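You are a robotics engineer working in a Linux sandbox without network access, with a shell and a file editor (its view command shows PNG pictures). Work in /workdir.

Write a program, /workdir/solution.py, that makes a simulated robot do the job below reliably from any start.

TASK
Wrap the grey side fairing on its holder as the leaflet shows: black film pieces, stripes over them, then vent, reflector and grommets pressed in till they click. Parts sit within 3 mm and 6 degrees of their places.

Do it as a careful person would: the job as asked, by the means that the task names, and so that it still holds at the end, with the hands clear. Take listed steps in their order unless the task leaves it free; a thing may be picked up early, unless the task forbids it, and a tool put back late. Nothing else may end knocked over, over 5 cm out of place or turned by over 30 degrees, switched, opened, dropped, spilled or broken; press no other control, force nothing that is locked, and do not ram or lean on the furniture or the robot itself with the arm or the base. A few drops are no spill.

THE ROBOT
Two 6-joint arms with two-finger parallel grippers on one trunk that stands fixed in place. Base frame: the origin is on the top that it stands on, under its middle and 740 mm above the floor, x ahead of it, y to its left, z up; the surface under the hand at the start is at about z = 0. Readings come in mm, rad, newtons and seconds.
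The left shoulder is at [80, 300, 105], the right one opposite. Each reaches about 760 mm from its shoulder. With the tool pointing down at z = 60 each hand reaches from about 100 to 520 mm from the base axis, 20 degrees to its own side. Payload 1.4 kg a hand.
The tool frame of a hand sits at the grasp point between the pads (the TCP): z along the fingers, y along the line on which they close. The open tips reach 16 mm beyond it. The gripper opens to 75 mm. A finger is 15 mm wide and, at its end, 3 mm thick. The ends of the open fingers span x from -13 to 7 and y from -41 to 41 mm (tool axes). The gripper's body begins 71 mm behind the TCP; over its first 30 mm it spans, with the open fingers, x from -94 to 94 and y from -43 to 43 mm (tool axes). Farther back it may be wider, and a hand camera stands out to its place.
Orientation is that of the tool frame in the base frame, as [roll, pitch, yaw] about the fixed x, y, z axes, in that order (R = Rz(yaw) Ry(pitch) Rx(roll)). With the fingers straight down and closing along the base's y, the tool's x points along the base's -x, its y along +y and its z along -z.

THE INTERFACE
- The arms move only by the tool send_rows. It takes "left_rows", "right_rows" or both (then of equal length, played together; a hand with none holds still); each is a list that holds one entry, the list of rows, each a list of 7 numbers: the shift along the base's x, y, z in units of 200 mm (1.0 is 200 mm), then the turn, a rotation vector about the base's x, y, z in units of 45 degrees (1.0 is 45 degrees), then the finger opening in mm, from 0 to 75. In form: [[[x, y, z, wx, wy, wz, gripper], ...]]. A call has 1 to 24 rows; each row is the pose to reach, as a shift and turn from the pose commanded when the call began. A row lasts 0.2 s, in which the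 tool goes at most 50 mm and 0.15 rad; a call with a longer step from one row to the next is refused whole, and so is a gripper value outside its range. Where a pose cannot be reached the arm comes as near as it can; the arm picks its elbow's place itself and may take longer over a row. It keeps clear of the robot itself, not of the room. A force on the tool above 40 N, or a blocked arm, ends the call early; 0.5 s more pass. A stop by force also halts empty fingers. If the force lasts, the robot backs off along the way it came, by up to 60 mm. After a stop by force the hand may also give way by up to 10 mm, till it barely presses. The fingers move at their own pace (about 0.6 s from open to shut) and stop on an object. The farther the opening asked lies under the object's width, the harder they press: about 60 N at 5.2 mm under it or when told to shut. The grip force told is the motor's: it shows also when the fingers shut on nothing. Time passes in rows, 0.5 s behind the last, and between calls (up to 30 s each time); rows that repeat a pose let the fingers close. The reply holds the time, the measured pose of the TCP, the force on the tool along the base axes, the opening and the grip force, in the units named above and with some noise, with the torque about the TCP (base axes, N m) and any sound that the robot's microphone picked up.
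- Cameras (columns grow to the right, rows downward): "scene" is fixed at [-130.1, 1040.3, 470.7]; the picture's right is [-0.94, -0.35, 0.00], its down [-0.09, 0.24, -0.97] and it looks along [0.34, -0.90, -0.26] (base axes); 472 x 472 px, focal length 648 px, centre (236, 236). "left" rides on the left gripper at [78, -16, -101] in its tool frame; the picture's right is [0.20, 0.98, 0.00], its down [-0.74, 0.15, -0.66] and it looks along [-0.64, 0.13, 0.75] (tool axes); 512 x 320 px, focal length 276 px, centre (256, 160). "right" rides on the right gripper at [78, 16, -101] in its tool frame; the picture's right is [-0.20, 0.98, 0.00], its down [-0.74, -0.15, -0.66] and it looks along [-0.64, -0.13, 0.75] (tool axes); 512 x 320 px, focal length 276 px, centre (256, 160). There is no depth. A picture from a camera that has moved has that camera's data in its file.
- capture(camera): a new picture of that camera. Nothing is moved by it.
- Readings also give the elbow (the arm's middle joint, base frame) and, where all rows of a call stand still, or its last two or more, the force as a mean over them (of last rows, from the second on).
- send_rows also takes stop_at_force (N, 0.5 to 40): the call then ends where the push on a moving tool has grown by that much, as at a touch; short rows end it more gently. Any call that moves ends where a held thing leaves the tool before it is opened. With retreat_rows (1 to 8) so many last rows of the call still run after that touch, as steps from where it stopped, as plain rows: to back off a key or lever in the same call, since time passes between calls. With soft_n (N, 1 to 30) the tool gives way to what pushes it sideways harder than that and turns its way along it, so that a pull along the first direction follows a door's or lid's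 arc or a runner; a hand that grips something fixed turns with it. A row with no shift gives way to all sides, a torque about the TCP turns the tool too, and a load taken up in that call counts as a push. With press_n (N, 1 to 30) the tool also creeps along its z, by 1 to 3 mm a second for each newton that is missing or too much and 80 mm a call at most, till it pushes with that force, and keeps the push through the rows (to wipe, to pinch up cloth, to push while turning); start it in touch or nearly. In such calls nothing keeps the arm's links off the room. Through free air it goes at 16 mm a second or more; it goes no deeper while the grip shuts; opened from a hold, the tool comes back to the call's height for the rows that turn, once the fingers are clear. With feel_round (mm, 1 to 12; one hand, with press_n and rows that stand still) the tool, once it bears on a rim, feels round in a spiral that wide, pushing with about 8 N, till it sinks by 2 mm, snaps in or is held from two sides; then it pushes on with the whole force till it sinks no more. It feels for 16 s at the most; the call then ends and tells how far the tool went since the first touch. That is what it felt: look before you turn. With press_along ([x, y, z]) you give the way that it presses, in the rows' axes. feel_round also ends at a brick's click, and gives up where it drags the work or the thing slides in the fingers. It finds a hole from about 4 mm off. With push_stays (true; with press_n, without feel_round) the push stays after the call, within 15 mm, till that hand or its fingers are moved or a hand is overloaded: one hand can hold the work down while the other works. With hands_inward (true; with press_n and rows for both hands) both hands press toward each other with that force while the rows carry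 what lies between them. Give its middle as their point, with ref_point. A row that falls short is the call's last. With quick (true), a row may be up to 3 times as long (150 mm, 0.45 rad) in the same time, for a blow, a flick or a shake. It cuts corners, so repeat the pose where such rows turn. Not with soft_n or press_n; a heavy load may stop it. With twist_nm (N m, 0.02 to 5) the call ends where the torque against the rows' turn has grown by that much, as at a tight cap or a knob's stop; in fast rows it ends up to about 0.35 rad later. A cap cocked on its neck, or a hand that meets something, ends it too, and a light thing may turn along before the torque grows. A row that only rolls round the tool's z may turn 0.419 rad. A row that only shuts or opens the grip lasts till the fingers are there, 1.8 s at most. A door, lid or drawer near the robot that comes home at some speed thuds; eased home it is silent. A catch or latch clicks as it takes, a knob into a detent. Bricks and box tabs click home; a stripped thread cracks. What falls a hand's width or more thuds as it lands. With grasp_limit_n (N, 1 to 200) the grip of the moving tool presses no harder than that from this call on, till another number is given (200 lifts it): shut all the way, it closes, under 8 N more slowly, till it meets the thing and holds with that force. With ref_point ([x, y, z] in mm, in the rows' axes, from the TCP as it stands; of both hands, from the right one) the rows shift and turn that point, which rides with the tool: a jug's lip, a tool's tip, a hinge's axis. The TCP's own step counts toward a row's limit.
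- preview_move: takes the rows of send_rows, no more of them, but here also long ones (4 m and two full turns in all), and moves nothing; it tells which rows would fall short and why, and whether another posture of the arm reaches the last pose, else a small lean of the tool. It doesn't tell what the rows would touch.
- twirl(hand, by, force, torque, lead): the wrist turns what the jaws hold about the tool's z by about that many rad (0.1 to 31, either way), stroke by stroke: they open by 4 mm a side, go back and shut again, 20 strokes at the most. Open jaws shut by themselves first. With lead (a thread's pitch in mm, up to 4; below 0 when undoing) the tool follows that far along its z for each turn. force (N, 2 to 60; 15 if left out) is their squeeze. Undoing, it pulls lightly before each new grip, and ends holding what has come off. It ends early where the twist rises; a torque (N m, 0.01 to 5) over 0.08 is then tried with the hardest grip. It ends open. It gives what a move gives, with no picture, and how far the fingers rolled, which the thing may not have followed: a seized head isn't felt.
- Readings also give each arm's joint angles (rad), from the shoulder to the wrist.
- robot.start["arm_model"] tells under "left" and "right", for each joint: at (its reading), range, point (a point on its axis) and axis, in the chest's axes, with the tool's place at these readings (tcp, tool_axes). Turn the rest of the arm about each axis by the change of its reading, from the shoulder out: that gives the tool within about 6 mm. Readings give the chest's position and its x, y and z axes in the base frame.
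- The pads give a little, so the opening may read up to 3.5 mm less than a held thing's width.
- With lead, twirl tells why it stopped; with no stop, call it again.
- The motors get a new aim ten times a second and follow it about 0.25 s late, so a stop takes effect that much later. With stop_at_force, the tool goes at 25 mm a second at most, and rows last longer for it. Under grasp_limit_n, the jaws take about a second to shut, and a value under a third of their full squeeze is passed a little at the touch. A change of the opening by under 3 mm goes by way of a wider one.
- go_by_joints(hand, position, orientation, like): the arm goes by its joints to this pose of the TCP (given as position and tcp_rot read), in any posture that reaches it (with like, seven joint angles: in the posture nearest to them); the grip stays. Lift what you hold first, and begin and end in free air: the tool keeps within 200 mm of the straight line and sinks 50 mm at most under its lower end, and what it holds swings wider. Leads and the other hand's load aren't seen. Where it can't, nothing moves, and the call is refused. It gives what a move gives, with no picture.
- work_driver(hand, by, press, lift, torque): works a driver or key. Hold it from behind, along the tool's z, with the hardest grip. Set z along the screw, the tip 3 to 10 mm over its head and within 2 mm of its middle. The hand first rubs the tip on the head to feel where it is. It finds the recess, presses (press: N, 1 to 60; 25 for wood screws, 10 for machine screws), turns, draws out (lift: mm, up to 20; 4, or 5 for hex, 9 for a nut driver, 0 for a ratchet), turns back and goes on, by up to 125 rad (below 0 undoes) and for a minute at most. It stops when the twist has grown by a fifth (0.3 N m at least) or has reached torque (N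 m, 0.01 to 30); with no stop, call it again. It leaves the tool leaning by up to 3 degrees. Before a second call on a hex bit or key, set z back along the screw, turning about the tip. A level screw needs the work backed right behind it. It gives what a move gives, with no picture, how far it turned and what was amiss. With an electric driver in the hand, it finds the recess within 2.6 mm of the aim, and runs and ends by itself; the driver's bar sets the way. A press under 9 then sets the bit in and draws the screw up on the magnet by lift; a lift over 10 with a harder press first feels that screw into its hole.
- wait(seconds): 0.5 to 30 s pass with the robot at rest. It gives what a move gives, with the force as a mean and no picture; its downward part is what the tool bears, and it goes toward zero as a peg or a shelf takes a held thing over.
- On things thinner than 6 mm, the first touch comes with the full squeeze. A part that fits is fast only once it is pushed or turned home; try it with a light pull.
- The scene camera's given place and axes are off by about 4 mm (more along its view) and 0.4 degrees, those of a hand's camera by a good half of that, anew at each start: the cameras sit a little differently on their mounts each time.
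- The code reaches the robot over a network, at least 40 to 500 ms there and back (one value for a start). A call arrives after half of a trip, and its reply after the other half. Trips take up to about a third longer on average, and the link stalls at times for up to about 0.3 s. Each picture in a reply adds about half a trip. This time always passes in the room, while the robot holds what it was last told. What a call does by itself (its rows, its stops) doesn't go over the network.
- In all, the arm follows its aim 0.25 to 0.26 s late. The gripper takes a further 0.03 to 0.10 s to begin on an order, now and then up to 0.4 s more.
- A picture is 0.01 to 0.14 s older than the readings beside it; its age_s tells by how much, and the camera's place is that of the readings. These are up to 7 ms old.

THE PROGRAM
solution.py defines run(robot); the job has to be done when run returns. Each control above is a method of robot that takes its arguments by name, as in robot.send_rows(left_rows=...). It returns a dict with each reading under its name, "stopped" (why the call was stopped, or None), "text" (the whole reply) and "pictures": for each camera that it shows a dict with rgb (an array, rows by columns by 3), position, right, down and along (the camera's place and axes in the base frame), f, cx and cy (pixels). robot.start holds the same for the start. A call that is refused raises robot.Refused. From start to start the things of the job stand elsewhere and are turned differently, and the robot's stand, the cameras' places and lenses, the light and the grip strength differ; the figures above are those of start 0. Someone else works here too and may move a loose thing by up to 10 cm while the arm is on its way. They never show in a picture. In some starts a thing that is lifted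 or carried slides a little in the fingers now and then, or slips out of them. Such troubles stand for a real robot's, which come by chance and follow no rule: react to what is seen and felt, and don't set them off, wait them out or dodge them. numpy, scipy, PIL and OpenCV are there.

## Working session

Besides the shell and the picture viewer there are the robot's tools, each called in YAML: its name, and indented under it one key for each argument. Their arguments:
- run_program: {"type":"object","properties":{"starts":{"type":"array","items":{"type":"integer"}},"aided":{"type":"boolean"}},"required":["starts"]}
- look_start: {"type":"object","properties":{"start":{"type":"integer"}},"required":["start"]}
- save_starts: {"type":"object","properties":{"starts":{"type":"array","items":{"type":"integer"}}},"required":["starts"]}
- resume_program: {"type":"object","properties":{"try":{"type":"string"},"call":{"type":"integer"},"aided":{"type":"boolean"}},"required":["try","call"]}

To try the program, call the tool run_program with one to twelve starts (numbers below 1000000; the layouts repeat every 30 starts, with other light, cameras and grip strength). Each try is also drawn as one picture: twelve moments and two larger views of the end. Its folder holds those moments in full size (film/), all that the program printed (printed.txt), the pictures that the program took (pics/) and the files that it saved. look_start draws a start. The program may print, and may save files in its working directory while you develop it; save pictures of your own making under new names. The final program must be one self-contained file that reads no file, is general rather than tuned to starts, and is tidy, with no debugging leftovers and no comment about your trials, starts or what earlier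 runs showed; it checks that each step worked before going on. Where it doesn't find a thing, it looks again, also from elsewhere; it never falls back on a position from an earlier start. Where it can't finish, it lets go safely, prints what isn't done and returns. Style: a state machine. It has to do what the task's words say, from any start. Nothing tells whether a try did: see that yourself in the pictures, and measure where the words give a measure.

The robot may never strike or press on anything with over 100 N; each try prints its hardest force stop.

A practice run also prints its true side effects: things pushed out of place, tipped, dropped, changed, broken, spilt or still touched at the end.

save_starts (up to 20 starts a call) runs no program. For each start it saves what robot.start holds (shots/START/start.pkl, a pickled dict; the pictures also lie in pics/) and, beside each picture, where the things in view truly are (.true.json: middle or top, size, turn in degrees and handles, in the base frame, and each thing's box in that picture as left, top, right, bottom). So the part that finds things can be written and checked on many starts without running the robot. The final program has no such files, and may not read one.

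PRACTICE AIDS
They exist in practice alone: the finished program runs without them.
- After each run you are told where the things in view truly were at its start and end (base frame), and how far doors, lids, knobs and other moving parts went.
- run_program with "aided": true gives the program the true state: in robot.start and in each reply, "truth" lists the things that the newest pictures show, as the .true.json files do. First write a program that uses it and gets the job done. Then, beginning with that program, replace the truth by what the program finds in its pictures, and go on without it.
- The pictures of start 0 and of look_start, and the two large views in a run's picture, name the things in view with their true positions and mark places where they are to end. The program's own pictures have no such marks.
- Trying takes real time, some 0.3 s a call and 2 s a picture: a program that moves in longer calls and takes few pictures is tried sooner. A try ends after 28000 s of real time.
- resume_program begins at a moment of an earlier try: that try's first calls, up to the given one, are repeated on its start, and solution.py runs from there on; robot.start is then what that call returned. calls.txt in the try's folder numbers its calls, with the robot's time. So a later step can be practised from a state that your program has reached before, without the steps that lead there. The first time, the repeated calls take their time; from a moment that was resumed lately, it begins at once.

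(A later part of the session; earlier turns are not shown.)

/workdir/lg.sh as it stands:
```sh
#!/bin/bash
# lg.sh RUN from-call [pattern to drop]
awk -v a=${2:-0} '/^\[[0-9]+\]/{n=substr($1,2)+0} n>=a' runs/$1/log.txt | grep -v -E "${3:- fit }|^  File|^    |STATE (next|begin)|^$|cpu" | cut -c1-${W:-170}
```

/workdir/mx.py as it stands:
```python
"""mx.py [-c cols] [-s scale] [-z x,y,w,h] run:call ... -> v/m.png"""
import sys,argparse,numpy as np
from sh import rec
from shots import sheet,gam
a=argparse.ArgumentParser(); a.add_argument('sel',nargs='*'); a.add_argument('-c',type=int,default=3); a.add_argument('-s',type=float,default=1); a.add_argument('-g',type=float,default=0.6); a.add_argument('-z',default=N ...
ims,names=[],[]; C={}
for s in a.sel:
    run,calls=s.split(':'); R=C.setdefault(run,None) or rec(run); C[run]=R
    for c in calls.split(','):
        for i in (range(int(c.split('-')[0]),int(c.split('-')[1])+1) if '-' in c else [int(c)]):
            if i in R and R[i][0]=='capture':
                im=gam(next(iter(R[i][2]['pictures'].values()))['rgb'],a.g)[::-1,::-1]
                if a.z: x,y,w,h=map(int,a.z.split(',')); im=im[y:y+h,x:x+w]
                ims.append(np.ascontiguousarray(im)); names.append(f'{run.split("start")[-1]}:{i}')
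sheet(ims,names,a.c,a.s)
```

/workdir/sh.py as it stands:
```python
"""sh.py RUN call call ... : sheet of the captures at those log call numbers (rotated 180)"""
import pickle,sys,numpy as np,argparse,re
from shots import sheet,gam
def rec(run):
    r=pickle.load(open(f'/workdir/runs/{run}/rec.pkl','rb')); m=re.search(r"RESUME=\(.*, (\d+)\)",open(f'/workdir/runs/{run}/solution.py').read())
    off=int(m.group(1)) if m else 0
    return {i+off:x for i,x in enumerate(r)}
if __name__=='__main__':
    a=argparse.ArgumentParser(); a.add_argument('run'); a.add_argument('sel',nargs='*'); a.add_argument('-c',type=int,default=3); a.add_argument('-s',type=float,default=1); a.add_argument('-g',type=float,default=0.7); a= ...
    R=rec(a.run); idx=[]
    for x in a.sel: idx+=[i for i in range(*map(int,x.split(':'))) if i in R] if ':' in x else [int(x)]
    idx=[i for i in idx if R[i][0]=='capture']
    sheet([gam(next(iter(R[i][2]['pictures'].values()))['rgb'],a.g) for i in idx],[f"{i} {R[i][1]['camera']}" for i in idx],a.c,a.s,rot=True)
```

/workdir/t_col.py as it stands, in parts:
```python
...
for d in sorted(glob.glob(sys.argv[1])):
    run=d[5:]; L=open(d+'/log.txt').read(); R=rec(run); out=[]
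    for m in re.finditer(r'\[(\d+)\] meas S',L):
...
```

run_program:
  starts: [30,39,51,55,56,44,61,73,69,60,13,8]

```text
start 30: the program ran to its end; ended at 506 s after 252 calls; force stops 0; side effects: none; picture: runs/055_start30/film.png
truly, at the start (base frame, mm): long black film piece middle [366.0, -440.0, 70.0], turned -175.0 degrees; teal vinyl stripe middle [350.0, -600.0, 70.0], turned -175.0 degrees; tapered black film piece middle [260.0, 109.0, 70.0], turned -12.0 degrees; pointed black film piece middle [242.0, 194.0, 70.0], turned -12.0 degrees; short black film piece middle [321.0, -525.0, 70.0], turned -175.0 degrees; black vent grille middle [477.0, -164.0, 10.0], turned -94.0 degrees; orange reflector middle [436.0, -359.0, 10.0], turned -151.0 degrees; rubber grommet middle [488.0, -302.0, 9.0], turned -144.0 degrees; rubber grommet middle [378.0, -189.0, 9.0], turned 175.0 degrees; rubber grommet middle [444.0, 72.0, 9.0], turned 175.0 degrees; liner block middle [305.0, 174.0, 35.0], turned -102.0 degrees; orange felt squeegee middle [95.0, -416.0, 5.0], turned -88.0 degrees; liner block middle [399.0, -511.0, 35.0], turned -85.0 degrees; stepped side panel middle [344.0, -670.0, 64.0], turned -90.0 degrees; stepped side panel middle [344.0, -715.0, 64.0], turned -90.0 degrees; slotted rack middle [335.0, -715.0, 9.0], turned -90.0 degrees
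truly, at the end (base frame, mm): long black film piece middle [366.0, -440.0, 70.0], turned -175.0 degrees; teal vinyl stripe middle [350.0, -600.0, 70.0], turned -175.0 degrees; tapered black film piece middle [306.0, -185.0, 35.0], turned -90.0 degrees; red vinyl stripe middle [300.0, -187.0, 38.0], turned -90.0 degrees; pointed black film piece middle [264.0, -97.0, 35.0], turned -90.0 degrees; short black film piece middle [321.0, -525.0, 70.0], turned -175.0 degrees; black vent grille middle [477.0, -164.0, 10.0], turned -94.0 degrees; orange reflector middle [436.0, -359.0, 10.0], turned -151.0 degrees; rubber grommet middle [488.0, -302.0, 9.0], turned -144.0 degrees; rubber grommet middle [378.0, -189.0, 9.0], turned 175.0 degrees; liner block middle [399.0, -511.0, 35.0], turned -85.0 degrees; liner block middle [306.0, 173.0, 35.0], turned -102.0 degrees; grey side fairing middle [267.0, -191.0, 27.0], turned -90.0 degrees; fittings board middle [425.0, -180.0, 8.0], turned -90.0 degrees; orange felt squeegee middle [95.0, -416.0, 5.0], turned -88.0 degrees; stepped side panel middle [344.0, -670.0, 64.0], turned -90.0 degrees

start 39: the program ran to its end; ended at 479 s after 231 calls; force stops 0; side effects: none; picture: runs/055_start39/film.png
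truly, at the start (base frame, mm): long black film piece middle [429.0, -144.0, 70.0], turned 176.0 degrees; teal vinyl stripe middle [386.0, -298.0, 70.0], turned 176.0 degrees; tapered black film piece middle [403.0, 302.0, 70.0], turned 32.0 degrees; red vinyl stripe middle [290.0, 421.0, 70.0], turned 32.0 degrees; pointed black film piece middle [331.0, 358.0, 70.0], turned 32.0 degrees; short black film piece middle [371.0, -221.0, 70.0], turned 176.0 degrees; black vent grille middle [540.0, 67.0, 10.0], turned 95.0 degrees; orange reflector middle [427.0, 137.0, 10.0], turned 176.0 degrees; rubber grommet middle [534.0, -70.0, 9.0], turned 76.0 degrees; rubber grommet middle [425.0, 20.0, 9.0], turned -143.0 degrees; liner block middle [392.0, 385.0, 35.0], turned -58.0 degrees; liner block middle [448.0, -218.0, 35.0], turned -94.0 degrees; stepped side panel middle [394.0, -420.0, 64.0], turned -90.0 degrees; stepped side panel middle [394.0, -465.0, 64.0], turned -90.0 degrees; slotted rack middle [385.0, -465.0, 9.0], turned -90.0 degrees; teal header sign middle [385.0, -510.0, 40.0], turned 0.0 degrees
truly, at the end (base frame, mm): long black film piece middle [429.0, -144.0, 70.0], turned 176.0 degrees; teal vinyl stripe middle [386.0, -298.0, 70.0], turned 176.0 degrees; tapered black film piece middle [358.0, 64.0, 35.0], turned -90.0 degrees; red vinyl stripe middle [350.0, 65.0, 38.0], turned -90.0 degrees; pointed black film piece middle [320.0, 368.0, 70.0], turned 30.0 degrees; short black film piece middle [371.0, -221.0, 70.0], turned 176.0 degrees; black vent grille middle [540.0, 67.0, 10.0], turned 95.0 degrees; orange reflector middle [427.0, 137.0, 10.0], turned 176.0 degrees; rubber grommet middle [534.0, -70.0, 9.0], turned 76.0 degrees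; rubber grommet middle [425.0, 20.0, 9.0], turned -143.0 degrees; grey side fairing middle [317.0, 59.0, 27.0], turned -90.0 degrees; fittings board middle [475.0, 70.0, 8.0], turned -90.0 degrees; liner block middle [392.0, 385.0, 35.0], turned -59.0 degrees; orange felt squeegee middle [166.0, -169.0, 5.0], turned -57.0 degrees; side fairing leaflet middle [669.0, 70.0, 133.0], turned -90.0 degrees; liner block middle [448.0, -218.0, 35.0], turned -94.0 degrees
DEV CRASH

start 51: the program ran to its end; ended at 310 s after 140 calls; force stops 0; side effects: none; picture: runs/055_start51/film.png
truly, at the start (base frame, mm): long black film piece middle [426.0, -327.0, 70.0], turned -177.0 degrees; teal vinyl stripe middle [401.0, -485.0, 70.0], turned -177.0 degrees; tapered black film piece middle [406.0, 197.0, 70.0], turned 32.0 degrees; red vinyl stripe middle [292.0, 314.0, 70.0], turned 32.0 degrees; pointed black film piece middle [333.0, 252.0, 70.0], turned 32.0 degrees; short black film piece middle [376.0, -410.0, 70.0], turned -177.0 degrees; orange reflector middle [435.0, -135.0, 10.0], turned 35.0 degrees; rubber grommet middle [540.0, -255.0, 9.0], turned 16.0 degrees; rubber grommet middle [218.0, -362.0, 18.0], turned -104.0 degrees; rubber grommet middle [536.0, -126.0, 9.0], turned -61.0 degrees; liner block middle [394.0, 279.0, 35.0], turned -58.0 degrees; orange felt squeegee middle [183.0, -357.0, 5.0], turned -52.0 degrees; stepped side panel middle [394.0, -570.0, 64.0], turned -90.0 degrees; slotted rack middle [385.0, -615.0, 9.0], turned -90.0 degrees; stepped side panel middle [394.0, -615.0, 64.0], turned -90.0 degrees; liner block middle [454.0, -399.0, 35.0], turned -87.0 degrees
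truly, at the end (base frame, mm): long black film piece middle [426.0, -327.0, 70.0], turned -177.0 degrees; teal vinyl stripe middle [401.0, -485.0, 70.0], turned -177.0 degrees; red vinyl stripe middle [289.0, 313.0, 69.0], turned 35.0 degrees; pointed black film piece middle [333.0, 252.0, 70.0], turned 32.0 degrees; short black film piece middle [376.0, -410.0, 70.0], turned -177.0 degrees; black vent grille middle [475.0, 15.0, 19.0], turned -90.0 degrees; rubber grommet middle [540.0, -255.0, 9.0], turned 16.0 degrees; rubber grommet middle [218.0, -362.0, 18.0], turned -104.0 degrees; rubber grommet middle [536.0, -126.0, 9.0], turned -61.0 degrees; liner block middle [394.0, 279.0, 35.0], turned -58.0 degrees; liner block middle [454.0, -399.0, 35.0], turned -87.0 degrees; stepped side panel middle [394.0, -570.0, 64.0], turned -90.0 degrees; orange felt squeegee middle [183.0, -357.0, 5.0], turned -52.0 degrees; stepped side panel middle [394.0, -615.0, 64.0], turned -90.0 degrees; slotted rack middle [385.0, -615.0, 9.0], turned -90.0 degrees; teal header sign middle [385.0, -660.0, 40.0], turned 0.0 degrees
DEV CRASH

start 55: the program ran to its end; ended at 315 s after 145 calls; force stops 0; side effects: none; picture: runs/055_start55/film.png
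truly, at the start (base frame, mm): long black film piece middle [433.0, -267.0, 70.0], turned 176.0 degrees; teal vinyl stripe middle [391.0, -421.0, 70.0], turned 176.0 degrees; tapered black film piece middle [376.0, 271.0, 70.0], turned 36.0 degrees; red vinyl stripe middle [255.0, 380.0, 70.0], turned 36.0 degrees; pointed black film piece middle [300.0, 321.0, 70.0], turned 36.0 degrees; short black film piece middle [375.0, -344.0, 70.0], turned 176.0 degrees; black vent grille middle [475.0, 65.0, 19.0], turned -90.0 degrees; orange reflector middle [286.0, 145.0, 10.0], turned -24.0 degrees; rubber grommet middle [435.0, -56.0, 9.0], turned 91.0 degrees; rubber grommet middle [248.0, -240.0, 9.0], turned -100.0 degrees; liner block middle [359.0, 352.0, 35.0], turned -54.0 degrees; liner block middle [453.0, -341.0, 35.0], turned -94.0 degrees; orange felt squeegee middle [221.0, -327.0, 5.0], turned -112.0 degrees; stepped side panel middle [394.0, -520.0, 64.0], turned -90.0 degrees; stepped side panel middle [394.0, -565.0, 64.0], turned -90.0 degrees; grey side fairing middle [318.0, -41.0, 27.0], turned -90.0 degrees
truly, at the end (base frame, mm): long black film piece middle [433.0, -267.0, 70.0], turned 176.0 degrees; teal vinyl stripe middle [391.0, -421.0, 70.0], turned 176.0 degrees; tapered black film piece middle [356.0, -37.0, 35.0], turned -90.0 degrees; red vinyl stripe middle [255.0, 380.0, 70.0], turned 36.0 degrees; pointed black film piece middle [300.0, 322.0, 70.0], turned 36.0 degrees; short black film piece middle [375.0, -344.0, 70.0], turned 176.0 degrees; black vent grille middle [475.0, 65.0, 19.0], turned -90.0 degrees; orange reflector middle [286.0, 145.0, 10.0], turned -24.0 degrees; rubber grommet middle [528.0, -203.0, 9.0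], turned -18.0 degrees; liner block middle [359.0, 352.0, 35.0], turned -54.0 degrees; liner block middle [453.0, -341.0, 35.0], turned -94.0 degrees; stepped side panel middle [394.0, -520.0, 64.0], turned -90.0 degrees; stepped side panel middle [394.0, -565.0, 64.0], turned -90.0 degrees; slotted rack middle [385.0, -565.0, 9.0], turned -90.0 degrees; teal header sign middle [385.0, -610.0, 40.0], turned 0.0 degrees; cross screwdriver middle [300.0, 678.0, 15.0], turned 0.0 degrees
DEV CRASH

start 56: the program ran to its end; ended at 506 s after 237 calls; force stops 0; side effects: none; picture: runs/055_start56/film.png
truly, at the start (base frame, mm): long black film piece middle [413.0, -241.0, 70.0], turned 177.0 degrees; teal vinyl stripe middle [372.0, -396.0, 70.0], turned 177.0 degrees; tapered black film piece middle [357.0, 302.0, 70.0], turned 21.0 degrees; red vinyl stripe middle [265.0, 439.0, 70.0], turned 21.0 degrees; pointed black film piece middle [293.0, 370.0, 70.0], turned 21.0 degrees; short black film piece middle [356.0, -319.0, 70.0], turned 177.0 degrees; black vent grille middle [427.0, -18.0, 11.0], turned -90.0 degrees; orange reflector middle [451.0, 227.0, 10.0], turned 77.0 degrees; rubber grommet middle [539.0, -127.0, 9.0], turned -23.0 degrees; rubber grommet middle [311.0, -189.0, 9.0], turned 166.0 degrees; rubber grommet middle [229.0, -302.0, 18.0], turned -47.0 degrees; liner block middle [434.0, -315.0, 35.0], turned -93.0 degrees; liner block middle [359.0, 386.0, 35.0], turned -69.0 degrees; stepped side panel middle [394.0, -470.0, 64.0], turned -90.0 degrees; stepped side panel middle [394.0, -515.0, 64.0], turned -90.0 degrees; orange felt squeegee middle [198.0, -274.0, 5.0], turned -73.0 degrees
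truly, at the end (base frame, mm): long black film piece middle [413.0, -241.0, 70.0], turned 177.0 degrees; teal vinyl stripe middle [372.0, -396.0, 70.0], turned 177.0 degrees; tapered black film piece middle [358.0, 13.0, 35.0], turned -90.0 degrees; red vinyl stripe middle [351.0, 13.0, 38.0], turned -90.0 degrees; pointed black film piece middle [315.0, 104.0, 34.0], turned -89.0 degrees; short black film piece middle [356.0, -319.0, 70.0], turned 177.0 degrees; black vent grille middle [427.0, -18.0, 11.0], turned -90.0 degrees; orange reflector middle [451.0, 227.0, 10.0], turned 77.0 degrees; rubber grommet middle [539.0, -127.0, 9.0], turned -23.0 degrees; rubber grommet middle [311.0, -189.0, 9.0], turned 166.0 degrees; rubber grommet middle [229.0, -302.0, 18.0], turned -47.0 degrees; liner block middle [359.0, 386.0, 35.0], turned -69.0 degrees; stepped side panel middle [394.0, -470.0, 64.0], turned -90.0 degrees; liner block middle [434.0, -315.0, 35.0], turned -93.0 degrees; stepped side panel middle [394.0, -515.0, 64.0], turned -90.0 degrees; slotted rack middle [385.0, -515.0, 9.0], turned -90.0 degrees

start 44: the program ran to its end; ended at 486 s after 237 calls; force stops 0; side effects: none; picture: runs/055_start44/film.png
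truly, at the start (base frame, mm): long black film piece middle [402.0, -257.0, 70.0], turned 178.0 degrees; teal vinyl stripe middle [365.0, -412.0, 70.0], turned 178.0 degrees; tapered black film piece middle [380.0, 236.0, 70.0], turned -13.0 degrees; red vinyl stripe middle [380.0, 398.0, 70.0], turned -13.0 degrees; pointed black film piece middle [365.0, 321.0, 70.0], turned -13.0 degrees; short black film piece middle [346.0, -336.0, 70.0], turned 178.0 degrees; black vent grille middle [525.0, -13.0, 10.0], turned 93.0 degrees; orange reflector middle [538.0, 114.0, 10.0], turned 80.0 degrees; rubber grommet middle [537.0, -161.0, 9.0], turned 155.0 degrees; rubber grommet middle [403.0, 137.0, 9.0], turned 83.0 degrees; rubber grommet middle [538.0, -113.0, 9.0], turned 156.0 degrees; liner block middle [426.0, 301.0, 35.0], turned -103.0 degrees; liner block middle [424.0, -330.0, 35.0], turned -92.0 degrees; orange felt squeegee middle [259.0, -367.0, 5.0], turned -77.0 degrees; stepped side panel middle [394.0, -520.0, 64.0], turned -90.0 degrees; stepped side panel middle [394.0, -565.0, 64.0], turned -90.0 degrees
truly, at the end (base frame, mm): long black film piece middle [402.0, -257.0, 70.0], turned 178.0 degrees; teal vinyl stripe middle [365.0, -412.0, 70.0], turned 178.0 degrees; tapered black film piece middle [355.0, -37.0, 36.0], turned -90.0 degrees; red vinyl stripe middle [349.0, -36.0, 38.0], turned -90.0 degrees; pointed black film piece middle [315.0, 53.0, 34.0], turned -90.0 degrees; short black film piece middle [346.0, -336.0, 70.0], turned 178.0 degrees; black vent grille middle [525.0, -13.0, 10.0], turned 93.0 degrees; rubber grommet middle [537.0, -161.0, 9.0], turned 155.0 degrees; rubber grommet middle [538.0, -113.0, 9.0],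 turned 156.0 degrees; liner block middle [424.0, -330.0, 35.0], turned -92.0 degrees; liner block middle [426.0, 301.0, 35.0], turned -104.0 degrees; orange felt squeegee middle [259.0, -367.0, 5.0], turned -77.0 degrees; stepped side panel middle [394.0, -520.0, 64.0], turned -90.0 degrees; stepped side panel middle [394.0, -565.0, 64.0], turned -90.0 degrees; slotted rack middle [385.0, -565.0, 9.0], turned -90.0 degrees; teal header sign middle [385.0, -610.0, 40.0], turned 0.0 degrees

start 61: the program ran to its end; ended at 566 s after 255 calls; force stops 0; side effects: none; picture: runs/055_start61/film.png
truly, at the start (base frame, mm): long black film piece middle [424.0, -187.0, 70.0], turned -177.0 degrees; teal vinyl stripe middle [401.0, -346.0, 70.0], turned -177.0 degrees; tapered black film piece middle [387.0, 330.0, 70.0], turned -18.0 degrees; red vinyl stripe middle [400.0, 491.0, 70.0], turned -18.0 degrees; pointed black film piece middle [380.0, 416.0, 70.0], turned -18.0 degrees; short black film piece middle [375.0, -270.0, 70.0], turned -177.0 degrees; black vent grille middle [536.0, 139.0, 10.0], turned 104.0 degrees; orange reflector middle [250.0, -118.0, 10.0], turned -18.0 degrees; rubber grommet middle [237.0, -228.0, 13.0], turned 106.0 degrees; rubber grommet middle [536.0, -78.0, 9.0], turned -60.0 degrees; liner block middle [453.0, -259.0, 35.0], turned -87.0 degrees; liner block middle [439.0, 390.0, 35.0], turned -108.0 degrees; stepped side panel middle [394.0, -420.0, 64.0], turned -90.0 degrees; stepped side panel middle [394.0, -465.0, 64.0], turned -90.0 degrees; orange felt squeegee middle [244.0, -243.0, 5.0], turned -82.0 degrees; slotted rack middle [385.0, -465.0, 9.0], turned -90.0 degrees
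truly, at the end (base frame, mm): long black film piece middle [283.0, 71.0, 35.0], turned -90.0 degrees; teal vinyl stripe middle [400.0, -346.0, 70.0], turned -177.0 degrees; tapered black film piece middle [387.0, 330.0, 70.0], turned -18.0 degrees; red vinyl stripe middle [400.0, 491.0, 70.0], turned -18.0 degrees; pointed black film piece middle [315.0, 153.0, 35.0], turned -89.0 degrees; short black film piece middle [322.0, -16.0, 34.0], turned -89.0 degrees; black vent grille middle [536.0, 139.0, 10.0], turned 104.0 degrees; rubber grommet middle [329.0, -137.0, 9.0], turned -169.0 degrees; rubber grommet middle [536.0, -78.0, 9.0], turned -60.0 degrees; stepped side panel middle [394.0, -420.0, 64.0], turned -90.0 degrees; stepped side panel middle [394.0, -465.0, 64.0], turned -90.0 degrees; liner block middle [439.0, 390.0, 35.0], turned -108.0 degrees; teal header sign middle [385.0, -510.0, 40.0], turned 0.0 degrees; slotted rack middle [385.0, -465.0, 9.0], turned -90.0 degrees; liner block middle [452.0, -259.0, 35.0], turned -87.0 degrees; orange felt squeegee middle [244.0, -243.0, 5.0], turned -82.0 degrees

start 73: the program ran to its end; ended at 127 s after 68 calls; force stops 0; side effects: none; picture: runs/055_start73/film.png
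truly, at the start (base frame, mm): long black film piece middle [407.0, -217.0, 70.0], turned 177.0 degrees; teal vinyl stripe middle [366.0, -372.0, 70.0], turned 177.0 degrees; tapered black film piece middle [400.0, 248.0, 70.0], turned 4.0 degrees; red vinyl stripe middle [352.0, 406.0, 70.0], turned 4.0 degrees; pointed black film piece middle [356.0, 330.0, 70.0], turned 4.0 degrees; short black film piece middle [350.0, -295.0, 70.0], turned 177.0 degrees; black vent grille middle [149.0, 255.0, 10.0], turned 45.0 degrees; orange reflector middle [535.0, 70.0, 10.0], turned -136.0 degrees; rubber grommet middle [248.0, 195.0, 9.0], turned 51.0 degrees; rubber grommet middle [430.0, 86.0, 9.0], turned 29.0 degrees; rubber grommet middle [522.0, -113.0, 9.0], turned 31.0 degrees; liner block middle [426.0, 327.0, 35.0], turned -86.0 degrees; liner block middle [427.0, -291.0, 35.0], turned -93.0 degrees; orange felt squeegee middle [262.0, -289.0, 5.0], turned -61.0 degrees; stepped side panel middle [394.0, -470.0, 64.0], turned -90.0 degrees; stepped side panel middle [394.0, -515.0, 64.0], turned -90.0 degrees
truly, at the end (base frame, mm): long black film piece middle [407.0, -217.0, 70.0], turned 177.0 degrees; teal vinyl stripe middle [366.0, -372.0, 70.0], turned 177.0 degrees; tapered black film piece middle [400.0, 248.0, 70.0], turned 4.0 degrees; red vinyl stripe middle [352.0, 406.0, 70.0], turned 4.0 degrees; pointed black film piece middle [369.0, 334.0, 71.0], turned 16.0 degrees; short black film piece middle [350.0, -295.0, 70.0], turned 177.0 degrees; orange reflector middle [535.0, 70.0, 10.0], turned -136.0 degrees; rubber grommet middle [248.0, 195.0, 9.0], turned 51.0 degrees; rubber grommet middle [430.0, 86.0, 9.0], turned 29.0 degrees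; rubber grommet middle [522.0, -113.0, 9.0], turned 31.0 degrees; liner block middle [426.0, 327.0, 35.0], turned -86.0 degrees; stepped side panel middle [394.0, -470.0, 64.0], turned -90.0 degrees; liner block middle [427.0, -291.0, 35.0], turned -93.0 degrees; stepped side panel middle [394.0, -515.0, 64.0], turned -90.0 degrees; orange felt squeegee middle [262.0, -289.0, 5.0], turned -61.0 degrees; slotted rack middle [385.0, -515.0, 9.0], turned -90.0 degrees
DEV CRASH

start 69: the program ran to its end; ended at 494 s after 243 calls; force stops 0; side effects: none; picture: runs/055_start69/film.png
truly, at the start (base frame, mm): long black film piece middle [429.0, -144.0, 70.0], turned 176.0 degrees; teal vinyl stripe middle [386.0, -298.0, 70.0], turned 176.0 degrees; tapered black film piece middle [403.0, 302.0, 70.0], turned 32.0 degrees; red vinyl stripe middle [290.0, 421.0, 70.0], turned 32.0 degrees; pointed black film piece middle [331.0, 358.0, 70.0], turned 32.0 degrees; short black film piece middle [371.0, -221.0, 70.0], turned 176.0 degrees; black vent grille middle [540.0, 67.0, 10.0], turned 95.0 degrees; orange reflector middle [427.0, 137.0, 10.0], turned 176.0 degrees; rubber grommet middle [534.0, -70.0, 9.0], turned 76.0 degrees; rubber grommet middle [425.0, 20.0, 9.0], turned -143.0 degrees; liner block middle [392.0, 385.0, 35.0], turned -58.0 degrees; liner block middle [448.0, -218.0, 35.0], turned -94.0 degrees; stepped side panel middle [394.0, -420.0, 64.0], turned -90.0 degrees; stepped side panel middle [394.0, -465.0, 64.0], turned -90.0 degrees; slotted rack middle [385.0, -465.0, 9.0], turned -90.0 degrees; teal header sign middle [385.0, -510.0, 40.0], turned 0.0 degrees
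truly, at the end (base frame, mm): long black film piece middle [283.0, 70.0, 35.0], turned -90.0 degrees; teal vinyl stripe middle [383.0, -296.0, 70.0], turned 175.0 degrees; tapered black film piece middle [404.0, 302.0, 70.0], turned 32.0 degrees; red vinyl stripe middle [291.0, 421.0, 70.0], turned 32.0 degrees; pointed black film piece middle [315.0, 154.0, 34.0], turned -88.0 degrees; short black film piece middle [323.0, -16.0, 34.0], turned -91.0 degrees; black vent grille middle [540.0, 67.0, 10.0], turned 95.0 degrees; orange reflector middle [427.0, 137.0, 10.0], turned 176.0 degrees; rubber grommet middle [534.0, -70.0, 9.0], turned 76.0 degrees; rubber grommet middle [425.0, 20.0, 9.0], turned -143.0 degrees; rubber grommet middle [315.0, -187.0, 9.0], turned -143.0 degrees; stepped side panel middle [394.0, -420.0, 64.0], turned -90.0 degrees; liner block middle [393.0, 385.0, 35.0], turned -58.0 degrees; stepped side panel middle [394.0, -465.0, 64.0], turned -90.0 degrees; teal header sign middle [385.0, -510.0, 40.0], turned 0.0 degrees; slotted rack middle [385.0, -465.0, 9.0], turned -90.0 degrees

start 60: the program ran to its end; ended at 523 s after 257 calls; force stops 0; side effects: none; picture: runs/055_start60/film.png
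truly, at the start (base frame, mm): long black film piece middle [366.0, -440.0, 70.0], turned -175.0 degrees; teal vinyl stripe middle [350.0, -600.0, 70.0], turned -175.0 degrees; tapered black film piece middle [260.0, 109.0, 70.0], turned -12.0 degrees; red vinyl stripe middle [256.0, 271.0, 70.0], turned -12.0 degrees; pointed black film piece middle [242.0, 194.0, 70.0], turned -12.0 degrees; short black film piece middle [321.0, -525.0, 70.0], turned -175.0 degrees; black vent grille middle [477.0, -164.0, 10.0], turned -94.0 degrees; orange reflector middle [436.0, -359.0, 10.0], turned -151.0 degrees; rubber grommet middle [488.0, -302.0, 9.0], turned -144.0 degrees; rubber grommet middle [378.0, -189.0, 9.0], turned 175.0 degrees; rubber grommet middle [444.0, 72.0, 9.0], turned 175.0 degrees; liner block middle [305.0, 174.0, 35.0], turned -102.0 degrees; liner block middle [399.0, -511.0, 35.0], turned -85.0 degrees; stepped side panel middle [344.0, -670.0, 64.0], turned -90.0 degrees; stepped side panel middle [344.0, -715.0, 64.0], turned -90.0 degrees; slotted rack middle [335.0, -715.0, 9.0], turned -90.0 degrees
truly, at the end (base frame, mm): long black film piece middle [233.0, -179.0, 35.0], turned -91.0 degrees; teal vinyl stripe middle [350.0, -600.0, 70.0], turned -175.0 degrees; tapered black film piece middle [260.0, 109.0, 70.0], turned -12.0 degrees; red vinyl stripe middle [256.0, 271.0, 70.0], turned -12.0 degrees; pointed black film piece middle [264.0, -97.0, 35.0], turned -90.0 degrees; short black film piece middle [272.0, -266.0, 34.0], turned -90.0 degrees; black vent grille middle [477.0, -164.0, 10.0], turned -94.0 degrees; orange reflector middle [436.0, -359.0, 10.0], turned -151.0 degrees; rubber grommet middle [488.0, -302.0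, 9.0], turned -144.0 degrees; rubber grommet middle [378.0, -189.0, 9.0], turned 175.0 degrees; rubber grommet middle [444.0, 72.0, 9.0], turned 175.0 degrees; liner block middle [399.0, -511.0, 35.0], turned -85.0 degrees; liner block middle [305.0, 174.0, 35.0], turned -102.0 degrees; grey side fairing middle [268.0, -191.0, 27.0], turned -90.0 degrees; fittings board middle [425.0, -180.0, 8.0], turned -90.0 degrees; orange felt squeegee middle [95.0, -416.0, 5.0], turned -88.0 degrees

start 13: the program ran to its end; ended at 467 s after 238 calls; force stops 0; side effects: none; picture: runs/055_start13/film.png
truly, at the start (base frame, mm): long black film piece middle [407.0, -217.0, 70.0], turned 177.0 degrees; teal vinyl stripe middle [366.0, -372.0, 70.0], turned 177.0 degrees; tapered black film piece middle [400.0, 248.0, 70.0], turned 4.0 degrees; red vinyl stripe middle [352.0, 406.0, 70.0], turned 4.0 degrees; pointed black film piece middle [356.0, 330.0, 70.0], turned 4.0 degrees; short black film piece middle [350.0, -295.0, 70.0], turned 177.0 degrees; black vent grille middle [149.0, 255.0, 10.0], turned 45.0 degrees; orange reflector middle [535.0, 70.0, 10.0], turned -136.0 degrees; rubber grommet middle [248.0, 195.0, 9.0], turned 51.0 degrees; rubber grommet middle [430.0, 86.0, 9.0], turned 29.0 degrees; rubber grommet middle [522.0, -113.0, 9.0], turned 31.0 degrees; liner block middle [426.0, 327.0, 35.0], turned -86.0 degrees; liner block middle [427.0, -291.0, 35.0], turned -93.0 degrees; orange felt squeegee middle [262.0, -289.0, 5.0], turned -61.0 degrees; stepped side panel middle [394.0, -470.0, 64.0], turned -90.0 degrees; stepped side panel middle [394.0, -515.0, 64.0], turned -90.0 degrees
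truly, at the end (base frame, mm): long black film piece middle [282.0, 23.0, 35.0], turned -90.0 degrees; teal vinyl stripe middle [290.0, 21.0, 38.0], turned -90.0 degrees; tapered black film piece middle [400.0, 248.0, 70.0], turned 4.0 degrees; red vinyl stripe middle [352.0, 406.0, 70.0], turned 4.0 degrees; pointed black film piece middle [356.0, 330.0, 70.0], turned 4.0 degrees; short black film piece middle [322.0, -64.0, 34.0], turned -89.0 degrees; black vent grille middle [149.0, 255.0, 10.0], turned 45.0 degrees; orange reflector middle [535.0, 70.0, 10.0], turned -136.0 degrees; rubber grommet middle [248.0, 195.0, 9.0], turned 51.0 degrees; rubber grommet middle [430.0, 86.0, 9.0], turned 29.0 degrees; rubber grommet middle [522.0, -113.0, 9.0], turned 31.0 degrees; stepped side panel middle [394.0, -470.0, 64.0], turned -90.0 degrees; liner block middle [426.0, -290.0, 35.0], turned -94.0 degrees; liner block middle [426.0, 327.0, 35.0], turned -86.0 degrees; stepped side panel middle [394.0, -515.0, 64.0], turned -90.0 degrees; orange felt squeegee middle [262.0, -289.0, 5.0], turned -61.0 degrees

start 8: the program ran to its end; ended at 178 s after 91 calls; force stops 0; side effects: wp front is still touched; picture: runs/055_start8/film.png
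truly, at the start (base frame, mm): long black film piece middle [435.0, -303.0, 70.0], turned 174.0 degrees; teal vinyl stripe middle [386.0, -456.0, 70.0], turned 174.0 degrees; tapered black film piece middle [458.0, 176.0, 70.0], turned 3.0 degrees; red vinyl stripe middle [412.0, 335.0, 70.0], turned 3.0 degrees; pointed black film piece middle [414.0, 258.0, 70.0], turned 3.0 degrees; short black film piece middle [375.0, -378.0, 70.0], turned 174.0 degrees; black vent grille middle [227.0, 146.0, 10.0], turned 43.0 degrees; orange reflector middle [538.0, 67.0, 10.0], turned 32.0 degrees; rubber grommet middle [263.0, -359.0, 18.0], turned 33.0 degrees; rubber grommet middle [273.0, -411.0, 13.0], turned -47.0 degrees; rubber grommet middle [556.0, -523.0, 9.0], turned 159.0 degrees; liner block middle [484.0, 255.0, 35.0], turned -87.0 degrees; orange felt squeegee middle [241.0, -377.0, 5.0], turned -98.0 degrees; stepped side panel middle [394.0, -570.0, 64.0], turned -90.0 degrees; slotted rack middle [385.0, -615.0, 9.0], turned -90.0 degrees; stepped side panel middle [394.0, -615.0, 64.0], turned -90.0 degrees
truly, at the end (base frame, mm): long black film piece middle [290.0, -61.0, 95.0], turned -153.0 degrees; teal vinyl stripe middle [386.0, -455.0, 70.0], turned 173.0 degrees; tapered black film piece middle [458.0, 176.0, 70.0], turned 3.0 degrees; red vinyl stripe middle [412.0, 335.0, 70.0], turned 3.0 degrees; pointed black film piece middle [414.0, 258.0, 70.0], turned 3.0 degrees; short black film piece middle [376.0, -377.0, 70.0], turned 173.0 degrees; black vent grille middle [227.0, 146.0, 10.0], turned 43.0 degrees; orange reflector middle [538.0, 67.0, 10.0], turned 32.0 degrees; rubber grommet middle [273.0, -411.0, 13.0], turned -47.0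 degrees; rubber grommet middle [556.0, -523.0, 9.0], turned 159.0 degrees; grey side fairing middle [318.0, -91.0, 27.0], turned -90.0 degrees; fittings board middle [475.0, -80.0, 8.0], turned -90.0 degrees; orange felt squeegee middle [241.0, -377.0, 5.0], turned -98.0 degrees; liner block middle [484.0, 255.0, 35.0], turned -87.0 degrees; liner block middle [452.0, -378.0, 35.0], turned -97.0 degrees; side fairing leaflet middle [669.0, -80.0, 133.0], turned -90.0 degrees
DEV CRASH
```

```bash
cd /workdir; grep -E "FINAL|Trouble|rock_loose|FAILED|  ! |plan |lags" runs/055_*/log.txt | grep -v "raise" | sed 's/runs\/055_start//; s/\/log.txt//; s/ col .*//' | cut -c1-170
```

```text
13:[48] plan long film pitch [35. 35. 35. 35. 35. 35. 35. 35.] roll [0. 0. 0. 0. 0. 0. 0. 0.] skew 5 side 1 angle 70
13:[62] rock_loose True lag 2.4
13:[72] lags [4, 8, 1, 3, 1, 1, 1, 1, 0]
13:[121] FINAL long film x y deg [ 0.92  0.95 -0.11] corner 1.9
13:[122] plan teal stripe pitch [35. 35. 35. 35. 35. 35. 35. 35.] roll [0. 0. 0. 0. 0. 0. 0. 0.] skew 0 side 1 angle 70
13:[140] lags [0, 0, 0, 0, 0, 1, 1, 0, 1]
13:[176] FINAL teal stripe x y deg [-0.22  0.06 -0.24] corner 1.1
13:[177] plan short film pitch [35. 35. 35. 35. 40. 50. 60. 60.] roll [0. 0. 0. 0. 0. 0. 0. 0.] skew -10 side 1 angle 70
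13:[190] rock_loose True lag 0.5
13:[201] lags [7, 1, 0, 1, 3, 3, 1, 1, 1]
13:[237] FINAL short film x y deg [0.7  0.68 0.73] corner 1.4
30:[52] plan tapered film pitch [45. 50. 40. 35. 25. 35. 40. 55.] roll [1. 0. 0. 0. 0. 0. 0. 0.] skew -15 side -1 angle 70
30:[67] rock_loose True lag 1.7
30:[69] rock_loose True lag 0.6
30:[73] rock_loose True lag 1.6
30:[76] rock_loose True lag 2.7
30:[80] lags [2, 1, 1, 3, 6, 8, 12, 11, 1]
30:[137] FINAL tapered film x y deg [-1.26 -0.61  0.39] corner 1.7
30:[138] plan red stripe pitch [45. 40. 35. 35. 35. 40. 50. 50.] roll [0. 0. 0. 0. 0. 0. 0. 0.] skew -10 side -1 angle 70
30:[156] lags [1, 2, 0, 1, 1, 0, 0, 0, 1]
30:[190] FINAL red stripe x y deg [0.54 0.03 0.06] corner 0.9
30:[191] plan pointed film pitch [45. 40. 40. 40. 40. 45. 55. 55.] roll [1. 0. 0. 0. 0. 0. 0. 0.] skew -25 side -1 angle 70
30:[213] lags [0, 0, 1, 1, 0, 1, 0, 1, 0]
30:[249] measure FAILED
30:[251] FINAL pointed film x y deg [ 1.23 -0.05 -0.44] corner 1.7
39:[50] plan tapered film pitch [35. 20. 30. 35. 30. 25. 35. 45.] roll [1. 0. 0. 0. 0. 0. 0. 0.] skew -5 side -1 angle 70
39:[66] rock_loose True lag 1.7
39:[69] rock_loose True lag 2.1
39:[74] rock_loose False lag 7.5
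39:[78] lags [0, 2, 1, 1, 4, 6, 12, 11, 7, 1]
39:[137] FINAL tapered film x y deg [0.26 1.18 0.3 ] corner 1.6
39:[138] plan red stripe pitch [40. 35. 35. 35. 35. 35. 35. 35.] roll [0. 0. 0. 0. 0. 0. 0. 0.] skew 5 side -1 angle 70
39:[158] lags [0, 0, 0, 1, 0, 0, 1, 1, 0]
39:[197] FINAL red stripe x y deg [-0.54  0.41  0.28] corner 1.0
39:[198] plan pointed film pitch [40. 40. 40. 40. 40. 55. 65. 65.] roll [0. 0. 0. 0. 0. 0. 0. 0.] skew -5 side -1 angle 70
39:[219] lags [0, 1, 1, 1, 1, 1, 1, 1, 0]
39:[224] measure FAILED
39:[226] measure FAILED
39:[228] measure FAILED
39:[231] measure FAILED
39:<run_path>.Trouble: the pointed film is not to be seen on the fairing
44:[50] plan tapered film pitch [35. 35. 35. 35. 35. 35. 35. 35.] roll [0. 0. 0. 0. 0. 0. 0. 0.] skew 5 side -1 angle 70
44:[69] lags [1, 1, 1, 2, 1, 2, 1, 1, 0]
44:[120] FINAL tapered film x y deg [ 0.7  -1.45  0.55] corner 2.3
44:[121] plan red stripe pitch [35. 35. 35. 35. 35. 35. 35. 35.] roll [0. 0. 0. 0. 0. 0. 0. 0.] skew 5 side -1 angle 70
44:[140] lags [0, 2, 1, 1, 1, 2, 0, 1, 2]
44:[175] FINAL red stripe x y deg [-0.5  -0.92 -0.2 ] corner 1.2
44:[176] plan pointed film pitch [35. 35. 35. 35. 40. 45. 55. 55.] roll [0. 0. 0. 0. 0. 0. 0. 0.] skew 0 side -1 angle 70
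44:[197] lags [1, 1, 1, 1, 1, 1, 1, 0, 2]
44:[236] FINAL pointed film x y deg [-0.21  0.57  0.26] corner 1.3
51:[50] plan tapered film pitch [35. 35. 35. 30. 35. 35. 35. 35.] roll [0. 0. 0. 0. 0. 0. 0. 0.] skew 15 side 1 angle 70
51:[68] lags [2, 2, 3, 2, 0, 1, 2, 2, 3]
51:[120] FINAL tapered film x y deg [-0.68 -1.52 -0.82] corner 2.7
51:[121] plan red stripe pitch [50. 40. 35. 35. 35. 35. 35. 35.] roll [1. 0. 0. 0. 0. 0. 0. 0.] skew 5 side 1 angle 70
51:<run_path>.Trouble: the red stripe is still on its liner
55:[50] plan tapered film pitch [35. 35. 35. 30. 35. 35. 30. 30.] roll [0. 0. 0. 0. 0. 0. 0. 0.] skew 20 side 1 angle 70
55:[69] lags [3, 2, 3, 1, 1, 2, 4, 3, 2]
55:[126] FINAL tapered film x y deg [ 0.99 -1.19  0.  ] corner 1.6
55:[127] plan red stripe pitch [55. 45. 40. 35. 25. 25. 25. 25.] roll [0. 0. 0. 0. 0. 0. 0. 0.] skew 5 side 1 angle 70
55:<run_path>.Trouble: the red stripe is still on its liner
56:[50] plan tapered film pitch [35. 35. 35. 35. 35. 35. 30. 30.] roll [0. 0. 0. 0. 0. 0. 0. 0.] skew 30 side 1 angle 70
56:[69] lags [2, 2, 3, 2, 1, 1, 3, 2, 1]
56:[114] FINAL tapered film x y deg [-0.01  0.48  0.83] corner 1.6
56:[115] plan red stripe pitch [35. 35. 35. 35. 35. 40. 45. 45.] roll [0. 0. 0. 0. 0. 0. 0. 0.] skew -5 side -1 angle 70
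56:[133] lags [1, 1, 2, 1, 1, 2, 1, 2, 2]
56:[168] FINAL red stripe x y deg [-0.46  0.28  0.02] corner 0.9
56:[169] plan pointed film pitch [45. 40. 35. 35. 35. 40. 45. 45.] roll [0. 0. 0. 0. 0. 0. 0. 0.] skew -5 side -1 angle 70
56:[189] lags [1, 1, 1, 1, 1, 1, 0, 1, 2]
56:[236] FINAL pointed film x y deg [ 0.24 -0.62  0.65] corner 1.5
60:[52] plan pointed film pitch [45. 40. 40. 40. 40. 45. 55. 55.] roll [1. 0. 0. 0. 0. 0. 0. 0.] skew -25 side -1 angle 70
60:[74] lags [1, 1, 1, 3, 2, 2, 3, 4, 3]
60:[121] measure FAILED
60:[123] FINAL pointed film x y deg [ 0.97 -0.71 -0.49] corner 1.9
60:[123] plan short film pitch [35. 35. 40. 45. 60. 50. 55. 55.] roll [0. 0. 0. 0. 0. 0. 0. 0.] skew -5 side 1 angle 70
60:[135] rock_loose True lag 0.5
60:[146] lags [9, 0, 1, 1, 1, 1, 1, 1, 1]
60:[181] FINAL short film x y deg [ 0.63  0.46 -0.72] corner 1.3
60:[182] plan long film pitch [35. 35. 35. 35. 40. 55. 55. 50.] roll [0. 0. 0. 0. 0. 0. 0. 0.] skew 20 side 1 angle 70
60:[202] lags [2, 5, 4, 3, 2, 2, 2, 2, 1]
60:[256] FINAL long film x y deg [-0.35 -0.41 -0.69] corner 1.8
61:[51] plan pointed film pitch [35. 35. 35. 35. 40. 45. 55. 55.] roll [0. 0. 0. 0. 0. 0. 0. 0.] skew 0 side -1 angle 70
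61:[73] lags [1, 1, 1, 1, 2, 2, 1, 2, 1]
61:[120] FINAL pointed film x y deg [ 0.98 -0.97  0.63] corner 2.9
61:[120] plan short film pitch [35. 35. 35. 35. 40. 45. 55. 55.] roll [0. 0. 0. 0. 0. 0. 0. 0.] skew -5 side 1 angle 70
61:[132] rock_loose True lag 0.4
61:[143] lags [9, 1, 1, 1, 1, 2, 1, 1, 1]
61:[181] FINAL short film x y deg [0.02 0.85 0.57] corner 1.2
61:[182] plan long film pitch [35. 35. 35. 35. 35. 35. 35. 35.] roll [0. 0. 0. 0. 0. 0. 0. 0.] skew 0 side 1 angle 70
61:[200] lags [0, 1, 2, 4, 5, 2, 1, 2, 2]
61:[254] FINAL long film x y deg [ 0.12 -0.19  0.04] corner 1.6
69:[52] plan pointed film pitch [40. 40. 40. 40. 40. 55. 65. 65.] roll [0. 0. 0. 0. 0. 0. 0. 0.] skew 0 side -1 angle 70
69:[74] lags [2, 2, 1, 1, 1, 1, 1, 2, 2]
69:[118] FINAL pointed film x y deg [ 0.03 -0.84  1.4 ] corner 2.5
69:[118] plan short film pitch [35. 35. 35. 35. 40. 45. 45. 50.] roll [0. 0. 0. 0. 0. 0. 0. 0.] skew -20 side -1 angle 70
69:[130] rock_loose True lag 0.6
69:[141] lags [8, 0, 0, 0, 1, 1, 0, 1, 1]
69:[177] FINAL short film x y deg [-0.78 -0.48 -0.76] corner 1.8
69:[178] plan long film pitch [35. 35. 35. 35. 35. 35. 35. 35.] roll [0. 0. 0. 0. 0. 0. 0. 0.] skew 20 side 1 angle 70
69:[196] lags [1, 1, 1, 2, 1, 0, 1, 0, 0]
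69:[242] FINAL long film x y deg [-1.92 -0.64  0.04] corner 3.0
73:[48] plan pointed film pitch [35. 35. 35. 35. 40. 50. 60. 60.] roll [0. 0. 0. 0. 0. 0. 0. 0.] skew 15 side -1 angle 70
73:<run_path>.Trouble: the pointed film is still on its liner
8:[52] plan long film pitch [35. 35. 35. 35. 35. 35. 35. 35.] roll [0. 0. 0. 0. 0. 0. 0. 0.] skew 0 side 1 angle 70
8:[70] rock_loose True lag 1.6
8:[79] lags [1, 5, 8, 1, 1, 0, 0, 0, 0]
8:[85] measure FAILED
8:[87] measure FAILED
8:[89] measure FAILED
8:[91] measure FAILED
8:<run_path>.Trouble: the long film is not to be seen on the fairing
```

```bash
cd /workdir && W=150 ./lg.sh 055_start8 50 "fit " | head -30; echo; W=150 ./lg.sh 055_start73 48 "fit " | head -14; grep -n capture runs/055_start8/calls.txt | tail -12;  grep -n capture runs/055_start73/calls.txt | tail -5; cat rd.py
```

```text
[52] STATE approach long film t 101.7
[52] plan long film pitch [35. 35. 35. 35. 35. 35. 35. 35.] roll [0. 0. 0. 0. 0. 0. 0. 0.] skew 0 side 1 angle 70
[54] see_block True moved [-0.94 -1.62 -0.28] tool off [-19.34   3.53  14.16]
[54] STATE pinch long film t 117.7
[56] see_block True moved [0.03 0.15 0.81] tool off [-0.83  0.35 -2.84]
[62] STATE peel long film t 128.2
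[70] rock_loose True lag 1.6
[79] lags [1, 5, 8, 1, 1, 0, 0, 0, 0]
[79] STATE carry long film t 152.6
[81] STATE land long film t 157.7
[85] measure FAILED
[87] measure FAILED
[89] measure FAILED
[91] measure FAILED
[91] Traceback (most recent call last):
<run_path>.Trouble: the long film is not to be seen on the fairing

[48] STATE approach pointed film t 94.9
[48] plan pointed film pitch [35. 35. 35. 35. 40. 50. 60. 60.] roll [0. 0. 0. 0. 0. 0. 0. 0.] skew 15 side -1 angle 70
[50] see_block True moved [0.79 3.5  0.58] tool off [-19.76  -9.27  12.41]
[50] STATE pinch pointed film t 107.2
[52] see_block True moved [ 0.07  0.57 -0.61] tool off [-0.24 -0.09  1.73]
[56] STATE peel pointed film t 115.1
[68] Traceback (most recent call last):
<run_path>.Trouble: the pointed film is still on its liner
43:43 81.8 s capture
46:46 86.8 s capture
50:50 95.3 s capture
54:54 117.8 s capture
56:56 119.8 s capture
62:62 128.2 s capture
79:79 152.7 s capture
81:81 157.8 s capture
85:85 168.8 s capture
87:87 171.0 s capture
89:89 175.3 s capture
91:91 177.8 s capture
47:47 91.1 s capture
50:50 107.3 s capture
52:52 109.3 s capture
56:56 115.2 s capture
68:68 127.1 s capture
"""rd.py RUN a b : readings per call"""
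import sys,numpy as np
from sh import rec
np.set_printoptions(precision=1,suppress=True,linewidth=200)
R=rec(sys.argv[1])
for i in range(int(sys.argv[2]),int(sys.argv[3])):
    if i not in R: continue
    n,k,o=R[i]
    if n=='capture': print(i,n,k); continue
    hs=[h for h in ('left','right') if h+'_rows' in k or k.get('hand')==h] or ['left','right']
    for h in hs: print(i,n[:4],h,len(k.get(h+'_rows',[[]])[0]),'t',o['t'],np.array(o[h+'_position']),'F',np.array(o[h+'_ft_force']),'op',o[h+'_opening'],o[h+'_gripper_force'],{a:b for a,b in k.items() if 'rows' not in a and a!='press_along'},o['stopped'] or '')
```

```bash
cd /workdir && python3 rd.py 055_start8 56 80; python3 rd.py 055_start73 52 69; python3 mx.py -c 3 -s 1 055_start8:56,62,79 055_start73:52,56,68
```

```text
56 capture {'camera': 'right'}
57 send right 5 t 121.4 [ 367.  -290.8   70. ] F [-1.1 -0.9 -0.4] op 44.0 0.1 {} 
58 send right 10 t 124.6 [ 357.2 -291.4   79. ] F [ 0.4 -0.7  0.1] op 4.0 0.1 {} 
59 send right 3 t 125.8 [ 357.7 -289.2   78.8] F [-1.9 -0.1 -0.6] op 4.0 0.1 {} 
60 send right 3 t 127.0 [ 357.7 -291.2   77.3] F [-0.4 -0.4  0.1] op 4.0 0.0 {} 
61 send right 2 t 128.2 [ 359.  -291.    80.1] F [-1.6 -0.2  0.4] op 0.0 52.5 {} 
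62 capture {'camera': 'right'}
63 send right 2 t 129.3 [ 360.3 -290.1   87.1] F [-2.8 -3.5  0. ] op 0.0 52.9 {} 
64 send right 1 t 130.1 [ 360.5 -290.5   87. ] F [-5.2  0.2  1.5] op 0.0 53.5 {} 
65 send right 1 t 130.8 [ 359.8 -291.3   83.5] F [-5.   2.2  0.2] op 0.0 52.7 {} 
66 send right 4 t 132.2 [ 361.7 -290.1   88.1] F [-0.1 -1.3 -1. ] op 0.2 53.2 {} 
67 send right 6 t 134.0 [ 360.8 -291.    85.6] F [-2.7  0.6 -0.3] op 0.5 52.9 {} 
68 send right 7 t 136.0 [ 362.1 -290.3   88.1] F [-1.4 -1.1  0.3] op 0.5 53.1 {} 
69 send right 8 t 138.2 [ 366.3 -290.5   95.1] F [-0.7  2.7  0. ] op 0.8 52.9 {} 
70 send right 9 t 140.6 [ 364.8 -290.8   92.9] F [-2.9  1.2  1.3] op 1.0 53.1 {} 
71 send right 7 t 142.6 [ 366.6 -291.2   95.2] F [-1.4 -0.6  1.2] op 0.0 52.8 {} 
72 send right 1 t 143.3 [ 369.9 -291.1   98.3] F [-1.6  0.5  0. ] op 0.0 52.8 {} 
73 send right 1 t 144.1 [ 373.5 -292.3  100.4] F [-1.1  1.2  0.2] op 0.0 53.1 {} 
74 send right 2 t 145.1 [ 377.7 -291.5  103.7] F [-1.8  0.  -0.3] op 0.0 53.0 {} 
75 send right 4 t 146.5 [ 388.1 -293.8  118. ] F [ 0.3  0.7 -3. ] op 0.0 53.4 {} 
76 send right 15 t 150.1 [ 462.2 -303.   245.8] F [-2.1  0.4 -3.2] op 0.0 51.7 {} 
77 send right 2 t 151.6 [ 462.2 -301.9  245.9] F [-0.8  0.3  0. ] op 4.0 0.0 {} 
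78 send right 2 t 152.6 [ 462.1 -302.5  245.9] F [-0.1 -0.3  0.1] op 0.0 51.9 {} 
79 capture {'camera': 'right'}
52 capture {'camera': 'left'}
53 send left 5 t 111.0 [335.7 331.2  63. ] F [-0.7 -0.1  1.1] op 43.8 0.1 {} 
54 send left 10 t 114.1 [326.2 332.   71.5] F [-0.2 -1.2 -0.8] op 4.0 0.0 {} 
55 send left 2 t 115.1 [327.3 331.5  73.6] F [0.  0.4 0.2] op 0.3 55.8 {} 
56 capture {'camera': 'left'}
57 send left 2 t 116.3 [331.1 330.8  83.5] F [-0.4  1.9 -1.7] op 0.3 55.9 {} 
58 send left 1 t 117.2 [332.3 331.   81.6] F [-2.6 -0.1 -2.8] op 0.3 56.4 {} 
59 send left 1 t 118.0 [334.5 331.7  84.2] F [-1.   0.2 -0.5] op 0.3 56.0 {} 
60 send left 1 t 118.8 [335.7 331.8  85.9] F [-1.3 -0.4  0.2] op 0.3 55.5 {} 
61 send left 1 t 119.6 [338.8 331.5  88. ] F [-1.4  0.2 -1. ] op 0.3 55.9 {} 
62 send left 1 t 120.7 [342.3 332.9  91.7] F [-1.  -0.2 -0.4] op 0.3 56.0 {} 
63 send left 2 t 121.7 [347.  332.6  95.1] F [-0.7  0.1 -1.1] op 0.3 56.1 {} 
64 send left 3 t 122.9 [356.5 333.6 108.6] F [-2.1  1.  -0.9] op 0.3 55.8 {} 
65 send left 5 t 124.5 [373.1 336.3 150.1] F [-0.4 -0.7 -1.5] op 0.3 55.5 {} 
66 send left 2 t 126.0 [374.  335.9 151.4] F [ 1.  -0.4 -0.9] op 2.5 0.0 {} 
67 send left 2 t 127.0 [374.  335.9 151.4] F [-0.2  0.2 -0.1] op 0.0 43.0 {} 
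68 capture {'camera': 'left'}
```

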